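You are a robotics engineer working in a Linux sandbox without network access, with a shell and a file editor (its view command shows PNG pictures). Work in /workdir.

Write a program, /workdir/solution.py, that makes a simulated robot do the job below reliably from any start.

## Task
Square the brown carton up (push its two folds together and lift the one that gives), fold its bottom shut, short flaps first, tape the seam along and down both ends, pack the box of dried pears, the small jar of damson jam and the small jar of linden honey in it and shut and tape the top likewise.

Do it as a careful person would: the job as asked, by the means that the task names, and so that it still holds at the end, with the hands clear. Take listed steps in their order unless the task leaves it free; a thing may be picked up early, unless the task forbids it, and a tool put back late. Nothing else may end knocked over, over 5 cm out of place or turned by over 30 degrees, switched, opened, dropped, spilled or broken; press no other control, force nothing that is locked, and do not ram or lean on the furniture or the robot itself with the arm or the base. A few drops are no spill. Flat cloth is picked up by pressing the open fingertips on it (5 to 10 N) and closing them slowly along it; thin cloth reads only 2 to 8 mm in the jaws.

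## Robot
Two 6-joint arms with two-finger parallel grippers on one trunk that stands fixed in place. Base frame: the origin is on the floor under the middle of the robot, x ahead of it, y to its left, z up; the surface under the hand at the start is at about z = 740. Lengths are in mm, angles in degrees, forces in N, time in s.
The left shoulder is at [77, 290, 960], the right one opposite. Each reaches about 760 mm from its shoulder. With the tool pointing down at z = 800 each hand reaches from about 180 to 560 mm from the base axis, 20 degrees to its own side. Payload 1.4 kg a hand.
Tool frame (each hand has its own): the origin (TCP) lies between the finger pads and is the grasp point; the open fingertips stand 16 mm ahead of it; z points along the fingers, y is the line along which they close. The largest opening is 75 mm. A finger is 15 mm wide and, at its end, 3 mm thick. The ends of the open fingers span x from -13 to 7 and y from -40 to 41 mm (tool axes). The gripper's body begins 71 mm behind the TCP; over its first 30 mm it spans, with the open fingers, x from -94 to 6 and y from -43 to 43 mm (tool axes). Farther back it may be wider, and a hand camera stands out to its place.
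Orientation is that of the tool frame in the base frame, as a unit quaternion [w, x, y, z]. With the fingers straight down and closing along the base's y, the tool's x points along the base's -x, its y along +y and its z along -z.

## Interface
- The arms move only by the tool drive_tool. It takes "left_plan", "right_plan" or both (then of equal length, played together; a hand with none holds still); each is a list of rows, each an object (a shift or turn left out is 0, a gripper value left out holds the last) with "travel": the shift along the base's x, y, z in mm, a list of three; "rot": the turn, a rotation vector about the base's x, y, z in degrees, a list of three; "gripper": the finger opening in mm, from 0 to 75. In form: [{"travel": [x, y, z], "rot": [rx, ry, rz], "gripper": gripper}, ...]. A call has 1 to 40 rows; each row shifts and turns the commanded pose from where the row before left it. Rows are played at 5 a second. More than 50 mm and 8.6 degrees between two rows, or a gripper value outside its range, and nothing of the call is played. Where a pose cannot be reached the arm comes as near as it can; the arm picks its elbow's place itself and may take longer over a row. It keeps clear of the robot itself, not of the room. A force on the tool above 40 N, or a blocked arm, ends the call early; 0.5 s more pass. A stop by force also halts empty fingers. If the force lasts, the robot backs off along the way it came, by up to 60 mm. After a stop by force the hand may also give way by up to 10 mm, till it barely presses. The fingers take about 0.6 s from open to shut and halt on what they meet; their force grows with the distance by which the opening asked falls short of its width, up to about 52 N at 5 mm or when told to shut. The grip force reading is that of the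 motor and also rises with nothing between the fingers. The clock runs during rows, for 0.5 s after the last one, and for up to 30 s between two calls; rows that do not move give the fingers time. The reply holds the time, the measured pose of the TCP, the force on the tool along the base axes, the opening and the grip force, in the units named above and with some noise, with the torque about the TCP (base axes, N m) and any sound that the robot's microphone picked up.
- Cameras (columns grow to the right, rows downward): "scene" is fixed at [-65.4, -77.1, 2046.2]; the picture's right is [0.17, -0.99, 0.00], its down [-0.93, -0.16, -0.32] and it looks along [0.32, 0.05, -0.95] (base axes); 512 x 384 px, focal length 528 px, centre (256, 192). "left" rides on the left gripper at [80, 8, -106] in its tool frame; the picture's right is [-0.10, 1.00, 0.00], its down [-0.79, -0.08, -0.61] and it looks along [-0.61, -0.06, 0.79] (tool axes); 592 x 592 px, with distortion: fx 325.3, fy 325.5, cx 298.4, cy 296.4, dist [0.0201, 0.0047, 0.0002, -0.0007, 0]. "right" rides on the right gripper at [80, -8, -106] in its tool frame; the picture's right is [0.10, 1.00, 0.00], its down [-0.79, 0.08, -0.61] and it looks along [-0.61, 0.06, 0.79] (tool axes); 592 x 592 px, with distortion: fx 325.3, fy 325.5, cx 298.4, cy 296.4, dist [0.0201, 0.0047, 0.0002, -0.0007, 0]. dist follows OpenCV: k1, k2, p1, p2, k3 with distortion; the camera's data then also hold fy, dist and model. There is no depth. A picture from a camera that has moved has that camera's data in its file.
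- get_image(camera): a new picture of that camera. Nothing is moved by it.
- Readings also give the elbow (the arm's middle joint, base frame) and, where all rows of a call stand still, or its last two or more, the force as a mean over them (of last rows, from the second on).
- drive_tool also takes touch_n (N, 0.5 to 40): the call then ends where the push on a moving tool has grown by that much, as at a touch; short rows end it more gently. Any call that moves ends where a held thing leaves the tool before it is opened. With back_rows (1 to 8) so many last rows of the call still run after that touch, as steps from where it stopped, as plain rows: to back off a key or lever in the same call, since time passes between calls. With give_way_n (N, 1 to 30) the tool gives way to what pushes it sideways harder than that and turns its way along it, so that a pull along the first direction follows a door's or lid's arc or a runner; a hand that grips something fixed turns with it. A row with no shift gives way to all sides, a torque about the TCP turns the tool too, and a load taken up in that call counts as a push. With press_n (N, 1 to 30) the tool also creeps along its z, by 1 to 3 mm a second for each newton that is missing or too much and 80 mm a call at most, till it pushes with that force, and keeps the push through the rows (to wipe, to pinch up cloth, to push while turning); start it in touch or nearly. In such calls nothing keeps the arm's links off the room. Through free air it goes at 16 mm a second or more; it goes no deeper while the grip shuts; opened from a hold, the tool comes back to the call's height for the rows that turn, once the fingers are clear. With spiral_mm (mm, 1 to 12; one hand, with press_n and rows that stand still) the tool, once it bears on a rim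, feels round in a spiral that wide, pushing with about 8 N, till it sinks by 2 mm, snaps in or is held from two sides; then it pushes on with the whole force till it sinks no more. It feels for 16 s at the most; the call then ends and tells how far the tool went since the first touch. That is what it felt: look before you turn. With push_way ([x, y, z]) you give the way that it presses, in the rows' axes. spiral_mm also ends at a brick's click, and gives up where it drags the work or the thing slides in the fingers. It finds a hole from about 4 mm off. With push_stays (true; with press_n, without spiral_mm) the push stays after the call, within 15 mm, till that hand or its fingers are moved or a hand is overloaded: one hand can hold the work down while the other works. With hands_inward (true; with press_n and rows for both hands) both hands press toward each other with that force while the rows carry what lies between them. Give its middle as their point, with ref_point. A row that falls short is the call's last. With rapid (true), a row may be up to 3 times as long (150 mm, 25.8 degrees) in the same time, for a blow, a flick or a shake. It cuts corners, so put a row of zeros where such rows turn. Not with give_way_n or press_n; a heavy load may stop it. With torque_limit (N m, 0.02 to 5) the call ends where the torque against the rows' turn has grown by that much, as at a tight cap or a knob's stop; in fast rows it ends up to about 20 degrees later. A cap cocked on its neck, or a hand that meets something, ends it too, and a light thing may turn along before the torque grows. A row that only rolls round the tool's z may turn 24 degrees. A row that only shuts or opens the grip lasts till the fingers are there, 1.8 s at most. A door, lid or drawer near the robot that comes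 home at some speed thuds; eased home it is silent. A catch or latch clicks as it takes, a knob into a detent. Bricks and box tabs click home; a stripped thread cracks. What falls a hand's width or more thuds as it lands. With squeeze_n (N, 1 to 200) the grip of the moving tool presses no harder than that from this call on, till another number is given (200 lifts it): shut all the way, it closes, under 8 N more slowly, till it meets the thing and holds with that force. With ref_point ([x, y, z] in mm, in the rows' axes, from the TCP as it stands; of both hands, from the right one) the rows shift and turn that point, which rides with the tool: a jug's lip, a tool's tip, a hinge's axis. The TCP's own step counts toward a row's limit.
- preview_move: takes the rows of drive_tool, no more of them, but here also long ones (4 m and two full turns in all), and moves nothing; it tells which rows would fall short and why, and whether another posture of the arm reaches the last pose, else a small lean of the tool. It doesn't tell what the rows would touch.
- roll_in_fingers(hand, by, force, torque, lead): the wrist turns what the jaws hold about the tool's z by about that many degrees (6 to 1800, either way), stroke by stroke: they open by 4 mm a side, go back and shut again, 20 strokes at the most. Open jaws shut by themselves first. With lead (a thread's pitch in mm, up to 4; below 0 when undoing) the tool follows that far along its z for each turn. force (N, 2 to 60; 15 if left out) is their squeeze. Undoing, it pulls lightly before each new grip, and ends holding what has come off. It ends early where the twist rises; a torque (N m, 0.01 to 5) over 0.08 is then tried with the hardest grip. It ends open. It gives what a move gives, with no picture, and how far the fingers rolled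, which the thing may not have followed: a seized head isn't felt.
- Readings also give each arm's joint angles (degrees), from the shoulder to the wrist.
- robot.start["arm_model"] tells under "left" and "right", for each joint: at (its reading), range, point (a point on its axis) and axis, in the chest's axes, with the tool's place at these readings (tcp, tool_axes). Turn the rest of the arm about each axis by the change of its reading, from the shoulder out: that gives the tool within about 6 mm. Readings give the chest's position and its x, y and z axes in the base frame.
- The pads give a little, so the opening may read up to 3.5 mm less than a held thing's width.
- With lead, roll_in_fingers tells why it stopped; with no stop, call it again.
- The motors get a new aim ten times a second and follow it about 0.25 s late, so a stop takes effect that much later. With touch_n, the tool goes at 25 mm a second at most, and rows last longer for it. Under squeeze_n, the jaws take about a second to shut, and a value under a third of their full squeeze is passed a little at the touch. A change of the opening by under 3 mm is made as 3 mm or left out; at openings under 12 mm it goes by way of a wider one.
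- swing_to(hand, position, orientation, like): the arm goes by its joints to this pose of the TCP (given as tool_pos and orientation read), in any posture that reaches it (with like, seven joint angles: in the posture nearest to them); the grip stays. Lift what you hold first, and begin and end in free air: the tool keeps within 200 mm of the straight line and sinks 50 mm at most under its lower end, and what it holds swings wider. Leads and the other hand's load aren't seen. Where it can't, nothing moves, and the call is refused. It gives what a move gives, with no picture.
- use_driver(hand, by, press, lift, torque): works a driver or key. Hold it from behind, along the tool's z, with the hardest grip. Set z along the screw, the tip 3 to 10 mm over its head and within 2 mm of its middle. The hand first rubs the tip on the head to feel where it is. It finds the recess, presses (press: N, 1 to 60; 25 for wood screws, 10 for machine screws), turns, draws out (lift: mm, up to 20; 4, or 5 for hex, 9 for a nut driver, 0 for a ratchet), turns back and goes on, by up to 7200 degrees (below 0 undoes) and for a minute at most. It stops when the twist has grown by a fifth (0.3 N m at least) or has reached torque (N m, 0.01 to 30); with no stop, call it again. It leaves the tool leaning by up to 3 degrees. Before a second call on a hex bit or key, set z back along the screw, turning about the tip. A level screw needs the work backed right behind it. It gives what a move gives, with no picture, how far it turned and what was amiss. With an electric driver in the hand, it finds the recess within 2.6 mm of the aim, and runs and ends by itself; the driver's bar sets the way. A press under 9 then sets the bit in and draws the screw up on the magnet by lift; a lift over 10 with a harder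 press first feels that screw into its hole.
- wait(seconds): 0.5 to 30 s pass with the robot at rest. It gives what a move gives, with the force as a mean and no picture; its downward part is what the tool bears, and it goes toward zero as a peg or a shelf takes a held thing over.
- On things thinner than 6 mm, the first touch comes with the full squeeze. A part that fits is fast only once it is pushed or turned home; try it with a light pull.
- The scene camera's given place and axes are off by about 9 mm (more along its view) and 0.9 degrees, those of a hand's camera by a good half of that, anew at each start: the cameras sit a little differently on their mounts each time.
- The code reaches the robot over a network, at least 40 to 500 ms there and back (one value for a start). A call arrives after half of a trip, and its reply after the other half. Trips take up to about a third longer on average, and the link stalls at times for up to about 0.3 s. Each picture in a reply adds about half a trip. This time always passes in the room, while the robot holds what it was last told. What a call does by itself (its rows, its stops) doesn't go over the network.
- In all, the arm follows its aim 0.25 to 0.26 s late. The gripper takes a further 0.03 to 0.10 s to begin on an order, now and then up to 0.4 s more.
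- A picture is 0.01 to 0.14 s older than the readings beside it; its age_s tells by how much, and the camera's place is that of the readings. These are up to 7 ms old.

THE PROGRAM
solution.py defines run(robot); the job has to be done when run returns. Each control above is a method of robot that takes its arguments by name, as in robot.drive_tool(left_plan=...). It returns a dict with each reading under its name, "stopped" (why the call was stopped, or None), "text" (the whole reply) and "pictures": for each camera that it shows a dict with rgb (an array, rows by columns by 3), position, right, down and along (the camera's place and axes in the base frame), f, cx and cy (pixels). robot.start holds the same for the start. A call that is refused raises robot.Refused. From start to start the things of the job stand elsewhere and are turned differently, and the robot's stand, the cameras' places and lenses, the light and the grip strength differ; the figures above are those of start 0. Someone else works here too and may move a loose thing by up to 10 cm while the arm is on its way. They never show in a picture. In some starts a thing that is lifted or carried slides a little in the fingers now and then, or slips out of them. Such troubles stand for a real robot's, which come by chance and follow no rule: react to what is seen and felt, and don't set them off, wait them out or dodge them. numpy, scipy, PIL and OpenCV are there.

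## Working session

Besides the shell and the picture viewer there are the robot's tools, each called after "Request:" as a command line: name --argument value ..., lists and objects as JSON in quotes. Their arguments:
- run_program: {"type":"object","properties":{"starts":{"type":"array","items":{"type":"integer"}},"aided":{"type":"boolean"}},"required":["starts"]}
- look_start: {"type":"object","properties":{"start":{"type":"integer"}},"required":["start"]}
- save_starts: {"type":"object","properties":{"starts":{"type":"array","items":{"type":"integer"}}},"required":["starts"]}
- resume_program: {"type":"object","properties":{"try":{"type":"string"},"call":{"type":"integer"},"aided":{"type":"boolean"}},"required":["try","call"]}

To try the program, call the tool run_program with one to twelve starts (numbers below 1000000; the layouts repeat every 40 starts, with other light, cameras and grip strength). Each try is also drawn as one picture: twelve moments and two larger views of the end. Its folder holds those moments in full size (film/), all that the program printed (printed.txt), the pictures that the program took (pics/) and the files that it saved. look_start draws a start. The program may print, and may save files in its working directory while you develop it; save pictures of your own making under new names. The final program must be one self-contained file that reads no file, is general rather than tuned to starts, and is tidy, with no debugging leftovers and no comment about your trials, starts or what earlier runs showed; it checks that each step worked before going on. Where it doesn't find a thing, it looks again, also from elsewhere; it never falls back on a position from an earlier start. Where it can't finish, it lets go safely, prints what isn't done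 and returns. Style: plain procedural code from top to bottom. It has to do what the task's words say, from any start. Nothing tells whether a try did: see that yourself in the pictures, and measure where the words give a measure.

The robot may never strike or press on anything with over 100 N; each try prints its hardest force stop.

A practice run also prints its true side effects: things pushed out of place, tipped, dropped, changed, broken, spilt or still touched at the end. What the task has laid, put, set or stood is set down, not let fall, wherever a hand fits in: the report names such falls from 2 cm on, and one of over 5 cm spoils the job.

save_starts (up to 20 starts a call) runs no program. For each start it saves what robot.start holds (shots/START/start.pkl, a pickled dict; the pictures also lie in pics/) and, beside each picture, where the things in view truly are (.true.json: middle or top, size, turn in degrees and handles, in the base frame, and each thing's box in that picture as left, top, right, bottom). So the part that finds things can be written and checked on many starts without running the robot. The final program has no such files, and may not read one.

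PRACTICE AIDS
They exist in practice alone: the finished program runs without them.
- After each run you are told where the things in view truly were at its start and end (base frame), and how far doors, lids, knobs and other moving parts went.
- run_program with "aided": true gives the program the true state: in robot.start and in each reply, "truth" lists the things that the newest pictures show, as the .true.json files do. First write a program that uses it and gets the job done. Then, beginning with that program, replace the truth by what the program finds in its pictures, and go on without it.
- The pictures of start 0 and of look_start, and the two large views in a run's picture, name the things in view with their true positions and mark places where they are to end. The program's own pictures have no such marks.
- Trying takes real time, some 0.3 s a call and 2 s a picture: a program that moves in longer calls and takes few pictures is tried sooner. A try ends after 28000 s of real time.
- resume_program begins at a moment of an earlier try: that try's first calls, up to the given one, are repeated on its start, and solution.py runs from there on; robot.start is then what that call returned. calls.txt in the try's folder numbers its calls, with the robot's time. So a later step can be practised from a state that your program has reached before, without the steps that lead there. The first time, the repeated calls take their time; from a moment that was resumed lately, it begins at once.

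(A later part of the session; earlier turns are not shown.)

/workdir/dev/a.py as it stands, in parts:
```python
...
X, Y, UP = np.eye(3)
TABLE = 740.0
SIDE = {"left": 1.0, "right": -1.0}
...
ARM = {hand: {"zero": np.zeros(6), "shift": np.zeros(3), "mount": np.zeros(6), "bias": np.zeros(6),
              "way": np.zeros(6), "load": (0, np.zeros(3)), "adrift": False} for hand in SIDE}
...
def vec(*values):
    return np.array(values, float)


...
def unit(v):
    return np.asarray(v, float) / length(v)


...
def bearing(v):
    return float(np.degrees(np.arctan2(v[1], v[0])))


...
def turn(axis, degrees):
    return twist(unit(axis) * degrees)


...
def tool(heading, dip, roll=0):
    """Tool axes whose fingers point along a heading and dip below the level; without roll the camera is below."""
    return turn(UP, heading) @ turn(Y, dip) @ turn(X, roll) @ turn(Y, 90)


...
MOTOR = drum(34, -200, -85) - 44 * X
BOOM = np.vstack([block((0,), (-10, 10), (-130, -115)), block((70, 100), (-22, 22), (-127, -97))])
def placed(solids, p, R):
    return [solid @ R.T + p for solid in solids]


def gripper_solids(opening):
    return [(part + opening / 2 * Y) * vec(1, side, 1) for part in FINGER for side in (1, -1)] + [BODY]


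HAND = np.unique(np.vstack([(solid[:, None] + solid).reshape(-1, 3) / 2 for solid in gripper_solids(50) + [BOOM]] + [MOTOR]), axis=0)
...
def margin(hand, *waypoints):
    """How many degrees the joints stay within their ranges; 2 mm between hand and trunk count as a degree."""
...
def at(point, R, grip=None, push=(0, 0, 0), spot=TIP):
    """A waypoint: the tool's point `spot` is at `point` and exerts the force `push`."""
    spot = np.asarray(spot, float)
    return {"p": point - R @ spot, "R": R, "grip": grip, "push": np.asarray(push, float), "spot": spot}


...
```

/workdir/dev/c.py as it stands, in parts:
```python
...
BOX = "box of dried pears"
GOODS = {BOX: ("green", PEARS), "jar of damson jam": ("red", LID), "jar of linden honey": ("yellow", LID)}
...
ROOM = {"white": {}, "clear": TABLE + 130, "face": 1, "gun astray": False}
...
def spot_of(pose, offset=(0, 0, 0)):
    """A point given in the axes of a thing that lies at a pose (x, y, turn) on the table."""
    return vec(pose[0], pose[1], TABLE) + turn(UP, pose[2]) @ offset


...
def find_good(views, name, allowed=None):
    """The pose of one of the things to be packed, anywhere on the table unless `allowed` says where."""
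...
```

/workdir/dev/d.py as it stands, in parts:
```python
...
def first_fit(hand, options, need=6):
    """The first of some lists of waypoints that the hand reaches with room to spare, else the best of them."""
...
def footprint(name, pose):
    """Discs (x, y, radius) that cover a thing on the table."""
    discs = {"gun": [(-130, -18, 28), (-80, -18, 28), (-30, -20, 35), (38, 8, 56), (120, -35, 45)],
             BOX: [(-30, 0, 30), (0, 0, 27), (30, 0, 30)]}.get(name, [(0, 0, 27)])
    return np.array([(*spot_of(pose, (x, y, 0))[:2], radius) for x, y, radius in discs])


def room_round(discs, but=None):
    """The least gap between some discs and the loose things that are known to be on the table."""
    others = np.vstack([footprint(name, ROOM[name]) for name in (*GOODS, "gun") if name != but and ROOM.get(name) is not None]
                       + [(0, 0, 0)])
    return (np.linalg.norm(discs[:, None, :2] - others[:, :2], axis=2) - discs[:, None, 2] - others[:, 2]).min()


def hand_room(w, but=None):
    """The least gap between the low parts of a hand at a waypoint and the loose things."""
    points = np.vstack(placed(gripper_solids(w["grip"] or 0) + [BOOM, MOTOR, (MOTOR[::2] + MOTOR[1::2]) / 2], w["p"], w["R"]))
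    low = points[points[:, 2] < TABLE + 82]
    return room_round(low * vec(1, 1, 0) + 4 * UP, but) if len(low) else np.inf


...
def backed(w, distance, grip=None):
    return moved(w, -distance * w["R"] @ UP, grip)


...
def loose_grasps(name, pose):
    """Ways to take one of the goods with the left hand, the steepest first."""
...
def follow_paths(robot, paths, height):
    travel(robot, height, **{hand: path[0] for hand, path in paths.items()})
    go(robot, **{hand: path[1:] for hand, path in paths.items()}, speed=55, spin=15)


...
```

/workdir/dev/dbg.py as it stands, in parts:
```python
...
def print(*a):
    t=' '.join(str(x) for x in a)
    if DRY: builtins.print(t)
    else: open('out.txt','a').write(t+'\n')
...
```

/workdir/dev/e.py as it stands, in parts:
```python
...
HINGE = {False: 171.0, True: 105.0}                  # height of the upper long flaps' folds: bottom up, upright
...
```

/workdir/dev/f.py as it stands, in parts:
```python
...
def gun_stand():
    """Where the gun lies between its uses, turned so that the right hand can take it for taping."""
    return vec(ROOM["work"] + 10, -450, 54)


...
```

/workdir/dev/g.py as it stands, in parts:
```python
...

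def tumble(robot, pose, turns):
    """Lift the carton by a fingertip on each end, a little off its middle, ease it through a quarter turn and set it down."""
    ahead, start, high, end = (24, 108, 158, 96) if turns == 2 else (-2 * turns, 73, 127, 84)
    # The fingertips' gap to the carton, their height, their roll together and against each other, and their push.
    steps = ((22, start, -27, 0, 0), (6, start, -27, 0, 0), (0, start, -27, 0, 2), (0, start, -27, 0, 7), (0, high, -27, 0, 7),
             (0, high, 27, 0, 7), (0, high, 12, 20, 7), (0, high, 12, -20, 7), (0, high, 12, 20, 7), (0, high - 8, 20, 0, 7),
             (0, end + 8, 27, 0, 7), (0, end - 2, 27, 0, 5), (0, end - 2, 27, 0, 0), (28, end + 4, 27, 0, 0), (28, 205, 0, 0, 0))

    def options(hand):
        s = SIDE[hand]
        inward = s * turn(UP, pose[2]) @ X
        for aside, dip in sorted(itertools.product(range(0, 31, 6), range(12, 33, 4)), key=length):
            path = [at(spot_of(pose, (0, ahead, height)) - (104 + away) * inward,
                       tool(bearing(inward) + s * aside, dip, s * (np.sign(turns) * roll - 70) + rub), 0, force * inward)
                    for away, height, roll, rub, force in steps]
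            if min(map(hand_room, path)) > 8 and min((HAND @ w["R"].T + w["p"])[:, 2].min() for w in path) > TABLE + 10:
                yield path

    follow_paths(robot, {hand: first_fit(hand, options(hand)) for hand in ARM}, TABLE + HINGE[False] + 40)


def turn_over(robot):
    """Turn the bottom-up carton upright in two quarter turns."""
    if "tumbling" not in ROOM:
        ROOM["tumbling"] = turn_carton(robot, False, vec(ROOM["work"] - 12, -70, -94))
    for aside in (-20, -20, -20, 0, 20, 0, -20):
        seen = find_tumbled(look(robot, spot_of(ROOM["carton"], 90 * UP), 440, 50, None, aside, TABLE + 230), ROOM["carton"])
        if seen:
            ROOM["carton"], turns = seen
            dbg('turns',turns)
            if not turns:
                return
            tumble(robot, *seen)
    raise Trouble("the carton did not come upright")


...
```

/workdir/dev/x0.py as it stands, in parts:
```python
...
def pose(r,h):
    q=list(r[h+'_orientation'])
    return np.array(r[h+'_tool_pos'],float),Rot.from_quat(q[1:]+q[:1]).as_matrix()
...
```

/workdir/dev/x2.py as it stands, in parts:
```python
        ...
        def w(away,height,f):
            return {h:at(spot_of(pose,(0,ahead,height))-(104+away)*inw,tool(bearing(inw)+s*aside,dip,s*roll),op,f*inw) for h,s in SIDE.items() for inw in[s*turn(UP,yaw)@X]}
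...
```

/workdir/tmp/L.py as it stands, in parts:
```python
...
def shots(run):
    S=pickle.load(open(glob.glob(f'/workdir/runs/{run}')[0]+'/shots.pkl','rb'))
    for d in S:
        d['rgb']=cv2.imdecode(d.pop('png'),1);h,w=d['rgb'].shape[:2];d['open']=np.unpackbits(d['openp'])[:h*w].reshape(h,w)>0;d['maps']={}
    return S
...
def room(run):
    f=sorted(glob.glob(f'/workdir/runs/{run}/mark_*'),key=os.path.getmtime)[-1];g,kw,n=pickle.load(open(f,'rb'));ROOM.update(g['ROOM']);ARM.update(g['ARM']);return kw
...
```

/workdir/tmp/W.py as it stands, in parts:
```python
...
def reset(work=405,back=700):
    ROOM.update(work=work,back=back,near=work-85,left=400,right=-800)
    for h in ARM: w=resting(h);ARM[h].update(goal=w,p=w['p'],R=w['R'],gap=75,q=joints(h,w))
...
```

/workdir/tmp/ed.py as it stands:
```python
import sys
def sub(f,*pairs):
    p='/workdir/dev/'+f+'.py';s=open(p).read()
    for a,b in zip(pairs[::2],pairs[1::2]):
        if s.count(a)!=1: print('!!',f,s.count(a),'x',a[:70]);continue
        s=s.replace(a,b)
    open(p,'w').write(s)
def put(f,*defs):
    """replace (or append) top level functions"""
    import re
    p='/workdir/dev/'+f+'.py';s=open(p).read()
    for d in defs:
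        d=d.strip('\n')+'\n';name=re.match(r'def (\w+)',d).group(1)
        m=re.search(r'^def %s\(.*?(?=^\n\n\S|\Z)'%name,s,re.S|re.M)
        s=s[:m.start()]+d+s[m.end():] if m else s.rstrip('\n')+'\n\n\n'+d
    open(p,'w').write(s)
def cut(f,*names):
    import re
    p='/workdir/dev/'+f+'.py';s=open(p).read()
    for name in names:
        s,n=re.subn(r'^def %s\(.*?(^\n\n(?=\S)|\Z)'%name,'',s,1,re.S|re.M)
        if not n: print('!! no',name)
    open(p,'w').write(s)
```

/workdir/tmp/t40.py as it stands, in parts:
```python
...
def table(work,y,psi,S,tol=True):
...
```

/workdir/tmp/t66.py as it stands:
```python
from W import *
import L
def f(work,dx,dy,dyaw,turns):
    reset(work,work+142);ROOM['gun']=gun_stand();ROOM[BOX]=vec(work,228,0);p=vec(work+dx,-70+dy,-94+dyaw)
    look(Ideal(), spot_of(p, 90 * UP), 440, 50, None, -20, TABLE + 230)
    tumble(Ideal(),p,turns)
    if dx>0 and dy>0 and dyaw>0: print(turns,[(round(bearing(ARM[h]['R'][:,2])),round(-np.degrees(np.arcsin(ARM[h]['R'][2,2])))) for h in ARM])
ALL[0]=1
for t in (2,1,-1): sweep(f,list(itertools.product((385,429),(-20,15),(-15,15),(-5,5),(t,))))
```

```bash
cd /workdir/tmp; cat > e1.py <<'E'
from ed import *
put('d','''def room_round(discs, *but):
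    """The least gap between some discs and the loose things that are known to be on the table."""
    others = np.vstack([footprint(name, ROOM[name]) for name in (*GOODS, "gun") if name not in but and ROOM.get(name) is not None]
                       + [(0, 0, 0)])
    return (np.linalg.norm(discs[:, None, :2] - others[:, :2], axis=2) - discs[:, None, 2] - others[:, 2]).min(initial=np.inf)
''','''def hand_room(w, but=None):
    """The least gap between the low parts of a hand at a waypoint and the loose things, of which the gun is the lowest."""
    points = np.vstack(placed(gripper_solids(w["grip"] or 0) + [BOOM, MOTOR, (MOTOR[::2] + MOTOR[1::2]) / 2], w["p"], w["R"]))
    discs, height = points * vec(1, 1, 0) + 4 * UP, points[:, 2] - TABLE
    return min(room_round(discs[height < 66], but), room_round(discs[height < 80], but, "gun"))
''')
sub('g','''        for aside, dip in sorted(itertools.product(range(0, 31, 6), range(12, 33, 4)), key=length):
            path = [at(spot_of(pose, (0, ahead, height)) - (104 + away) * inward,
                       tool(bearing(inward) + s * aside, dip, s * (np.sign(turns) * roll - 70) + rub), 0, force * inward)
''','''        # The fingertips' rubber meets the card only while the fingers point nearly level.
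        for dip, aside, middle in itertools.product((12, 15, 18, 22, 26), (6, 12, 0, 18, 24), (85, 70)):
            path = [at(spot_of(pose, (0, ahead, height)) - (104 + away) * inward,
                       tool(bearing(inward) + s * aside, dip, s * (np.sign(turns) * roll - middle) + rub), 0, force * inward)
''','ROOM["work"] - 12, -70, -94','ROOM["work"] - 16, -62, -92')
E
python3 e1.py; cat > t75.py <<'E'
from W import *
import L
def fp(r,P,h):
    for hand,p in P.items():
        a=np.array([np.degrees(np.arcsin(unit(w['push'])@w['R'][:,:2])) for w in p[3:11]]);OUT.append('%3d%3d%3d'%(a[:,0].min(),a[:,0].max(),abs(a[:,1]).max()))
L.follow_paths=fp
for work in (385,429):
 for turns,dx in ((2,-6),(1,45)):
  for yaw in (-102,-95,-88):
    OUT=[]
    for y in (-90,-72,-55):
        reset(work,work+142);ROOM['gun']=gun_stand();ROOM[BOX]=vec(work+40,228,0);ROOM['jar of damson jam']=vec(work+130,228,0);ROOM['jar of linden honey']=vec(work-50,228,0)
        try: tumble(None,vec(work+dx,y,yaw),turns)
        except Trouble as e: OUT+=[str(e)[4:13]]*2
        OUT.append('|')
    print(work,turns,'%4d'%yaw,*OUT)
E
python3 t75.py
```

```text
385 2 -102   2 15 16  -5  7 13 |  12 26 23  -2 10 13 | -10 15 26  -2 10 13 |
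385 2  -95   2 15 16  -2 10 13 |  12 26 23  -2 10 13 | -10 15 26  -2 10 13 |
385 2  -88  -2 10 13  -1 13 16 |   7 21 20   2 15 16 |   3 25 27  -2 10 13 |
385 1 -102   1 25 29  -1 13 16 |   0 26 31  -5  7 13 | left hand left hand |
385 1  -95  -2 20 25 -20  3 25 | -10 15 26   5 25 25 | left hand left hand |
385 1  -88  -6 14 21 -16  9 26 | -10 15 26 -16  9 26 | left hand left hand |
429 2 -102   2 15 16  -5  7 13 |  12 26 23  -2 10 13 | -10 15 26  -2 10 13 |
429 2  -95   2 15 16  -2 10 13 |  12 26 23  -2 10 13 | -10 15 26  -2 10 13 |
429 2  -88  -2 10 13  -1 13 16 |   7 21 20   2 15 16 |   3 25 27  -2 10 13 |
429 1 -102   1 25 29  -1 13 16 |   0 26 31  -5  7 13 | left hand left hand |
429 1  -95  -2 20 25 -20  3 25 | -10 15 26   5 25 25 | left hand left hand |
429 1  -88  -6 14 21 -16  9 26 | -10 15 26 -16  9 26 | left hand left hand |
```

```bash
cd /workdir/tmp; cat > t78.py <<'E'
from W import *
import L
def best(hand,pose,turns,amp=27,verbose=0):
    ahead, start, high, end = (24, 108, 158, 96) if turns == 2 else (-2 * turns, 76, 130, 84)
    steps = ((20, start, -amp, 0, 0), (0, start, -amp, 0, 7), (0, high, -amp, 0, 7),(0, high, amp, 0, 7), (0, high, amp-15, 15, 7), (0, high, amp-15, -15, 7),
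             (0, end - 2, amp, 0, 5), (6, end, amp-8, 0, 0),(22, end + 8, 0, 0, 0), (22, 205, 0, 0, 0))
    s=SIDE[hand];inward = s * turn(UP, pose[2]) @ X;O=[]
    for dip,aside,middle in itertools.product((9,12,15,18,21,24),range(0,31,5),(55,65,75,85,95,105)):
        R=lambda roll,rub:tool(bearing(inward) + s * aside, dip, s * (np.sign(turns) * roll - middle) + rub)
        a=np.degrees(np.arcsin([inward@R(r,0)[:,:2] for r in(-amp,0,amp)]));O.append((np.abs((a-(12,0))/(22,16)).max(),dip,aside,middle))
    for c,dip,aside,middle in sorted(O):
        path = [at(spot_of(pose, (0, ahead, height)) - (104 + away) * inward,tool(bearing(inward) + s * aside, dip, s * (np.sign(turns) * roll - middle) + rub), 0, force * inward) for away, height, roll, rub, force in steps]
        if margin(hand,*path)>4 and min(map(hand_room, path)) > 4 and min((HAND @ w["R"].T + w["p"])[:, 2].min() for w in path) > TABLE + 10: return '%.1f:%2d,%2d,%3d'%(c,dip,aside,middle)
    return ' '*13
for gy,goody in ((-450,228),(-490,255)):
 for work in (415,):
  for turns,dx in ((2,-6),(1,45)):
   for yaw in (-102,-95,-88):
    OUT=[]
    for y in (-100,-85,-70):
        reset(work,work+142);ROOM['gun']=vec(work+10,gy,54);ROOM[BOX]=vec(work+40,goody,0);ROOM['jar of damson jam']=vec(work+130,goody,0);ROOM['jar of linden honey']=vec(work-50,goody,0)
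        OUT+=[best(h,vec(work+dx,y,yaw),turns) for h in ARM]+['|']
    print(turns,'%4d'%yaw,*OUT)
E
python3 t78.py
```

```text
2 -102 0.6: 9, 5, 95 0.6: 9, 0,105 | 0.6: 9, 5, 95 0.6: 9, 5,105 | 0.6: 9, 5, 85 0.6: 9, 5,105 |
2  -95 0.6: 9, 5, 95 0.7: 9,10,105 | 0.6: 9, 5, 85 0.6: 9, 5,105 | 0.6: 9, 5, 85 0.6: 9, 5,105 |
2  -88 0.6: 9, 5, 85 1.0:12,15, 95 | 0.6: 9, 5, 85 0.7: 9,10, 95 | 0.6: 9, 5, 85 0.7: 9,10,105 |
1 -102 0.8:12, 5, 65 1.0:12,10, 75 | 1.2:18, 5, 75 0.8:12, 5, 75 | 1.5:18,15, 75 0.8:12, 5, 75 |
1  -95 0.8:12, 5, 65 1.0:15, 5, 55 | 1.0:15, 5, 65 1.0:15, 5, 55 | 1.3:18,10, 75 0.8:12, 5, 75 |
1  -88 1.0:12, 0, 65 1.3:15,15, 55 | 1.0:15, 5, 65 1.1:15,10, 55 | 1.1:15,10, 65 1.0:12,10, 65 |
2 -102 0.6: 9, 5, 95 0.6: 9, 5,105 | 0.6: 9, 5, 95 0.6: 9, 5,105 | 0.6: 9, 5, 95 0.6: 9, 5,105 |
2  -95 0.6: 9, 5, 95 0.7: 9,10,105 | 0.6: 9, 5, 95 0.6: 9, 5,105 | 0.6: 9, 5, 95 0.6: 9, 5,105 |
2  -88 0.6: 9, 5, 95 0.7: 9,15,105 | 0.6: 9, 5, 95 0.7: 9,10,105 | 0.6: 9, 5, 85 0.7: 9,10,105 |
1 -102 0.8:12, 5, 65 0.8:12, 5, 75 | 0.8:12, 5, 65 0.6: 9, 5, 75 | 0.8:12, 5, 65 0.6: 9, 5, 75 |
1  -95 0.8:12, 5, 65 0.8:12, 5, 75 | 0.8:12, 5, 65 0.6: 9, 5, 75 | 0.8:12, 5, 65 0.6: 9, 5, 75 |
1  -88 0.8:12, 5, 65 1.1:15,10, 65 | 0.8:12, 5, 65 1.0:12,10, 65 | 1.0:15, 5, 65 0.8: 9,10, 75 |
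```

```bash
cd /workdir/tmp; cat > e1.py <<'E'
from ed import *
put('g','''def tumble(robot, pose, turns):
    """Lift the carton by a fingertip on each end, a little off its middle, ease it through a quarter turn and set it down."""
    ahead, start, high, end = (24, 108, 158, 96) if turns == 2 else (-2 * turns, 75, 129, 84)
    # The fingertips' gap to the carton, their height, their roll together and against each other, and their push.
    steps = ((20, start, -27, 0, 0), (6, start, -27, 0, 0), (0, start, -27, 0, 2), (0, start, -27, 0, 7), (0, high, -27, 0, 7),
             (0, high, 27, 0, 7), (0, high, 12, 20, 7), (0, high, 12, -20, 7), (0, high, 12, 20, 7), (0, high - 8, 20, 0, 7),
             (0, end + 8, 27, 0, 7), (0, end - 2, 27, 0, 5), (0, end - 2, 27, 0, 0), (22, end + 8, 8, 0, 0), (24, 205, 0, 0, 0))

    def options(hand):
        def axes(dip, aside, middle, roll, rub=0):
            return tool(bearing(inward) + s * aside, dip, s * (np.sign(turns) * roll - middle) + rub)

        def slant(posture):
            """The fingertips' rubber meets the card only while this stays below 1."""
            return max(np.abs(((inward @ axes(*posture, roll))[:2] - (0.2, 0)) / (0.37, 0.27)).max() for roll in (-27, 0, 27))

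        s = SIDE[hand]
        inward = s * turn(UP, pose[2]) @ X
        for posture in sorted(itertools.product((12, 15, 18, 22, 26), range(0, 26, 5), (55, 65, 75, 85)), key=slant):
            path = [at(spot_of(pose, (0, ahead, height)) - (104 + away) * inward, axes(*posture, roll, rub), 0, force * inward)
                    for away, height, roll, rub, force in steps]
            if min(map(hand_room, path)) > 5 and min((HAND @ w["R"].T + w["p"])[:, 2].min() for w in path) > TABLE + 10:
                yield path

    follow_paths(robot, {hand: first_fit(hand, options(hand), 4) for hand in ARM}, TABLE + HINGE[False] + 40)
''')
sub('g','ROOM["work"] - 16, -62, -92','ROOM["work"] - 14, -78, -95')
E
python3 e1.py; sed -i 's/(-90,-72,-55)/(-105,-88,-70)/' t75.py; python3 t75.py; sed -i 's/-70+dy,-94+dyaw/-85+dy,-96+dyaw/; s/^ALL\[0\]=1//; s/vec(work+dx,/vec(work+dx+45*(turns<2),/; /if dx>0/d' t66.py; python3 t66.py; cat t49.py | head -40
```

```text
385 2 -102  -3  9 12  -5  7 12 |  -3  9 12  -3  9 12 |  -3  9 12  -3  9 12 |
385 2  -95  -3  9 12  -3  9 12 |  -3  9 12  -3  9 12 |  -3  9 12  -3  9 12 |
385 2  -88  -3  9 12  -6 10 17 |  -3  9 12  -4 10 15 |  -3  9 12  -4 10 15 |
385 1 -102  -7  5 12 -11  2 15 | -10  6 17  -4 10 15 |  -2 18 23  -7  5 12 |
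385 1  -95  -7  5 12  -9  7 17 |  -6 10 17 -11  2 15 |  -8 12 22  -7  5 12 |
385 1  -88  -7  5 12  -5 17 24 |  -9  5 15  -9  7 17 |  -5 13 20  -4 10 15 |
429 2 -102  -3  9 12  -5  7 12 |  -3  9 12  -3  9 12 |  -3  9 12  -3  9 12 |
429 2  -95  -3  9 12  -3  9 12 |  -3  9 12  -3  9 12 |  -3  9 12  -3  9 12 |
429 2  -88  -3  9 12  -4 13 19 |  -3  9 12  -4 10 15 |  -3  9 12  -4 10 15 |
429 1 -102  -7  5 12 -11  2 15 |  -5 13 20  -4 10 15 |  -2 18 23  -7  5 12 |
429 1  -95  -7  5 12  -9  7 17 |  -6 10 17 -11  2 15 |  -8 12 22  -7  5 12 |
429 1  -88  -7  5 12  -5 17 24 |  -9  5 15  -9  7 17 |  -5 13 20  -4 10 15 |
follow_paths:390 [  6   9  62  98 -18 180 999] leaf(385, 15, -15, -5, 1)
follow_paths:391 [  9   7 189 261 -17 198 999] leaf(385, 15, -15, -5, 1)
follow_paths:390 [  6   9  60  99   1 180 999] leaf(385, 15, -15, -5, -1)
follow_paths:391 [ 11   6 187 268 -13 198 999] leaf(429, 15, -15, -5, -1)
from W import *
import L
L.dbg_pick=lambda n:0;L.grip=lambda r,h,o,s=200:o or(21 if s==200 else 44)
L.find=lambda v,n,a=None:ROOM[n]
def g(robot,left=None,right=None,**k):
    for h,w in(('left',left),('right',right)):
        if not w: continue
        for x in([w] if isinstance(w,dict) else w):
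            m=min(margin(h,between(ARM[h]['goal'],x,t)) for t in(.5,1))
            if m<-2: OUT.append('m%d@%s'%(m,traceback.extract_stack()[-2].name))
            if h=='left' and ARM[h]['load'][0]: CUR['turn']=bearing((x['R']@ARM[h]['taken']['R'].T)[:,0])
            ARM[h].update(goal=dict(x,grip=None),p=x['p'],R=x['R'])
L.go=g;CUR={}
_lg=L.let_go
def lg(r,h,o):
    if h=='left': ROOM[CUR['n']]=ROOM[CUR['n']]+(0,0,CUR['turn']);OUT.append(CUR['n'][-3:])
    _lg(r,h,o)
L.let_go=lg;_p=L.park;_pn=L.pull_nearer
def pk(r,n,*a): CUR['n']=n;_p(r,n,*a)
def pn(r,n): OUT.append('pull');a=ROOM[n];_pn(r,n);ROOM[n]=a+(ROOM[n]-a)*rg.uniform(.7,1)+rg.normal(0,(5,5,8))
L.park=pk;L.pull_nearer=pn
for s in map(int,sys.argv[1:]) if sys.argv[1:] else range(40):
    rg=np.random.default_rng(s);S=s;s%=40
    T=layout(s);reset(420,700);OUT=[];t0=time.time()
    for h in ARM: ARM[h]['load']=(0,TIP)
    for n in(*GOODS,'gun'):
        t=next((t for k,t in T.items() if k.endswith(n)),None);ROOM[n]=vec(*t['centre'][:2],t['yaw']) if t else None
    if s==16: ROOM.update(zip(GOODS,(vec(673,39,-23),vec(499,-45,0),vec(589,-78,0))))
    if ROOM['gun'] is None: ROOM['gun']=vec(655,-635,5)
    if any(ROOM[n] is None for n in GOODS): print(s,'unseen');continue
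    m=np.mean([ROOM[n] for n in GOODS],0);ROOM['near']=np.clip(m[0]-220,140,350);ROOM['left']=min(pickle.load(open('edges.pkl','rb'))[s][1]-4,max(312,m[1]+350));ROOM['home']=ROOM['gun']
    try:
        make_room(Ideal());OUT.append('/')
        for n in GOODS: pk(Ideal(),n,True);ROOM[n]=None
    except Trouble as e: OUT.append('!!'+str(e)+CUR['n'][-5:])
    try: move_gun(Ideal(),gun_stand());move_gun(Ideal(),ROOM['home'])
    except Trouble as e: OUT.append('!!'+str(e)+str(ROOM['home']))
    if len(OUT)>4 or any(len(o)>3 for o in OUT): print(S,int(ROOM['near']),int(ROOM['left']),*OUT,'%ds'%(time.time()-t0),flush=True)
```

```bash
cd /workdir/tmp; cat > e1.py <<'E'
from ed import *
sub('g','''            path = [at(spot_of(pose, (0, ahead, height)) - (104 + away) * inward, axes(*posture, roll, rub), 0, force * inward)
                    for away, height, roll, rub, force in steps]
''','''            path = [at(spot_of(place, (0, ahead, height)) - (104 + away) * inward, axes(*posture, roll, rub), 0, force * inward)
                    for place, (away, height, roll, rub, force) in zip([pose] * 5 + [goal] * 10, steps)]
''','''    # The fingertips' gap to the carton''','''    goal = vec(ROOM["work"] + (-40 if turns == 2 else 5), -88, pose[2])
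    # The fingertips' gap to the carton''')
E
python3 e1.py; sed -i 's/(1,45)/(1,10)/;s/(385,429)/(415,)/' t75.py; python3 t75.py; sed -i 's/45\*(turns/10*(turns/' t66.py; python3 t66.py
cat > t79.py <<'E'
from W import *
room('089_start3');print({k:ROOM[k] for k in GOODS},ROOM['flat'])
for w in loose_grasps(BOX,ROOM[BOX]): print(round(bearing(w['R'][:,0])),round(90-np.degrees(np.arccos(-w['R'][2,2]))),vec(margin('left',w),margin('left',backed(w,60)),hand_room(w,BOX)).round(),end='; ')
E
python3 t79.py
```

```text
415 2 -102  -3  9 12  -5  7 12 |  -3  9 12  -3  9 12 |  -3  9 12  -3  9 12 |
415 2  -95  -3  9 12  -3  9 12 |  -3  9 12  -3  9 12 |  -3  9 12  -3  9 12 |
415 2  -88  -3  9 12  -4 10 15 |  -3  9 12  -4 10 15 |  -3  9 12  -4 10 15 |
415 1 -102  -4 10 15 -10  0 11 | -10  3 14  -7  5 12 | -12  5 18  -5  7 12 |
415 1  -95  -7  5 12 -11  2 15 |  -6 10 17  -7  5 12 |  -6 10 17  -7  5 12 |
415 1  -88  -7  5 12  -9  7 17 |  -9  5 15  -9  7 17 |  -9  5 15  -4 10 15 |
follow_paths:390 [  6   2  62  99  23 172 999] R(429, 15, -15, 5, 1)
follow_paths:390 [  6   2  61  98  36 172 999] R(429, -20, -15, 5, -1)
{'box of dried pears': array([267.8,  92.3,  89. ]), 'jar of damson jam': array([441.3, 118. ,   0. ]), 'jar of linden honey': array([416.4,  24.4,   0. ])} [ 372.1 -216.3  -68.9]
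-91 90 [-5. -5. 93.]; 89 90 [21. 21. 93.]; -91 82 [ -9. -11.  94.]; 89 82 [21. 22. 92.]; -91 82 [-2.  0. 92.]; 89 82 [21. 21. 65.]; -91 74 [-14. -16.  77.]; 89 74 [21. 22. 89.]; -91 74 [ 2.  5. 91.]; 89 74 [22. 21. 60.]; -91 66 [-18. -21.  75.]; 89 66 [21. 22. 89.]; -91 66 [ 5. 11. 90.]; 89 66 [22. 14. 61.]; -91 58 [-23. -26.  74.]; 89 58 [21. 22. 89.]; -91 58 [ 8. 16. 90.]; 89 58 [18.  4. 61.]; -91 50 [-28. -31.  72.]; 89 50 [22. 22. 89.]; 
```

```bash
cd /workdir/tmp; cat > t79.py <<'E'
from W import *
room('089_start3')
for v in shots('089_start3')[15:19]:
    t=v['truth'][BOX];print(v['n'],v['by'][-3:],t['centre'],t['yaw'],find_good([v],BOX))
ROOM[BOX]=vec(*t['centre'][:2],t['yaw'])
for w in loose_grasps(BOX,ROOM[BOX]): print(round(bearing(w['R'][:,0])),round(90-np.degrees(np.arccos(-w['R'][2,2]))),vec(margin('left',w),margin('left',backed(w,60)),hand_room(w,BOX)).round(),end='; ')
E
python3 t79.py
```

```text
33 ['carry_out', 'survey', 'look_round'] [268.0, 94.0, 770.0] -90.0 None
47 ['make_room', 'park', 'pick'] [233.0, 44.0, 770.0] -93.0 [229.3  42.6  86.9]
50 ['pull_nearer', 'seek', 'look'] [233.0, 44.0, 770.0] -93.0 [231.8  42.   88.1]
63 ['pull_nearer', 'seek', 'look'] [233.0, 44.0, 770.0] -93.0 [232.7  41.1  87.7]
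87 90 [  2.   2. 113.]; -93 90 [-15. -15. 113.]; 87 82 [  2.   4. 113.]; -93 82 [-19. -20. 113.]; 87 82 [  2.   2. 109.]; -93 82 [-12. -11. 113.]; 87 74 [  3.   5. 102.]; -93 74 [-22. -24. 100.]; 87 74 [  4.   1. 110.]; -93 74 [ -9.  -6. 107.]; 87 66 [  3.   6. 103.]; -93 66 [-26. -28. 100.]; 87 66 [  4.   1. 111.]; -93 66 [ -7.  -2. 107.]; 87 58 [  3.   6. 104.]; -93 58 [-30. -33. 100.]; 87 58 [  4.  -3. 111.]; -93 58 [ -5.   2. 107.]; 87 50 [  3.   6. 105.]; -93 50 [-34. -37. 101.]; 
```

```bash
cd /workdir && wc -l dev/*.py && cat mk.sh ss.sh && ls runs | tail -12
```

```text
   340 dev/a.py
   115 dev/b.py
   346 dev/c.py
   475 dev/d.py
   106 dev/dbg.py
    33 dev/dry.py
   257 dev/e.py
   256 dev/f.py
    90 dev/g.py
    40 dev/geo.py
    70 dev/h.py
    64 dev/kin.py
   143 dev/move.py
    26 dev/x.py
    25 dev/x0.py
     5 dev/x1.py
    13 dev/x2.py
    16 dev/x_sq.py
  2420 total
cd /workdir; cat $(ls dev/[a-h].py) dev/dbg.py "$@" > solution.py; [ -n "$NODRY" ] && python3 -m py_compile solution.py || python3 dev/dry.py
# short status of a batch
cd /workdir; n=${1:-$(ls runs | tail -1 | cut -c1-3)}; for d in runs/${n}_*; do echo "== $d $(grep MARK $d/out.txt | awk '{printf "%s@%s ",$2,$4}')"; grep -E "^Trouble|FAILED|ALL DONE|^END|^run line|could not be drawn" $d/out.txt | cut -c1-${W:-150} | uniq -c | cut -c7-; done
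089_start45
089_start6
089_start7
089_start81
089_start9
090_start6
091_start6
092_start6
093_start10
094_start10
095_start10
096_start10
```

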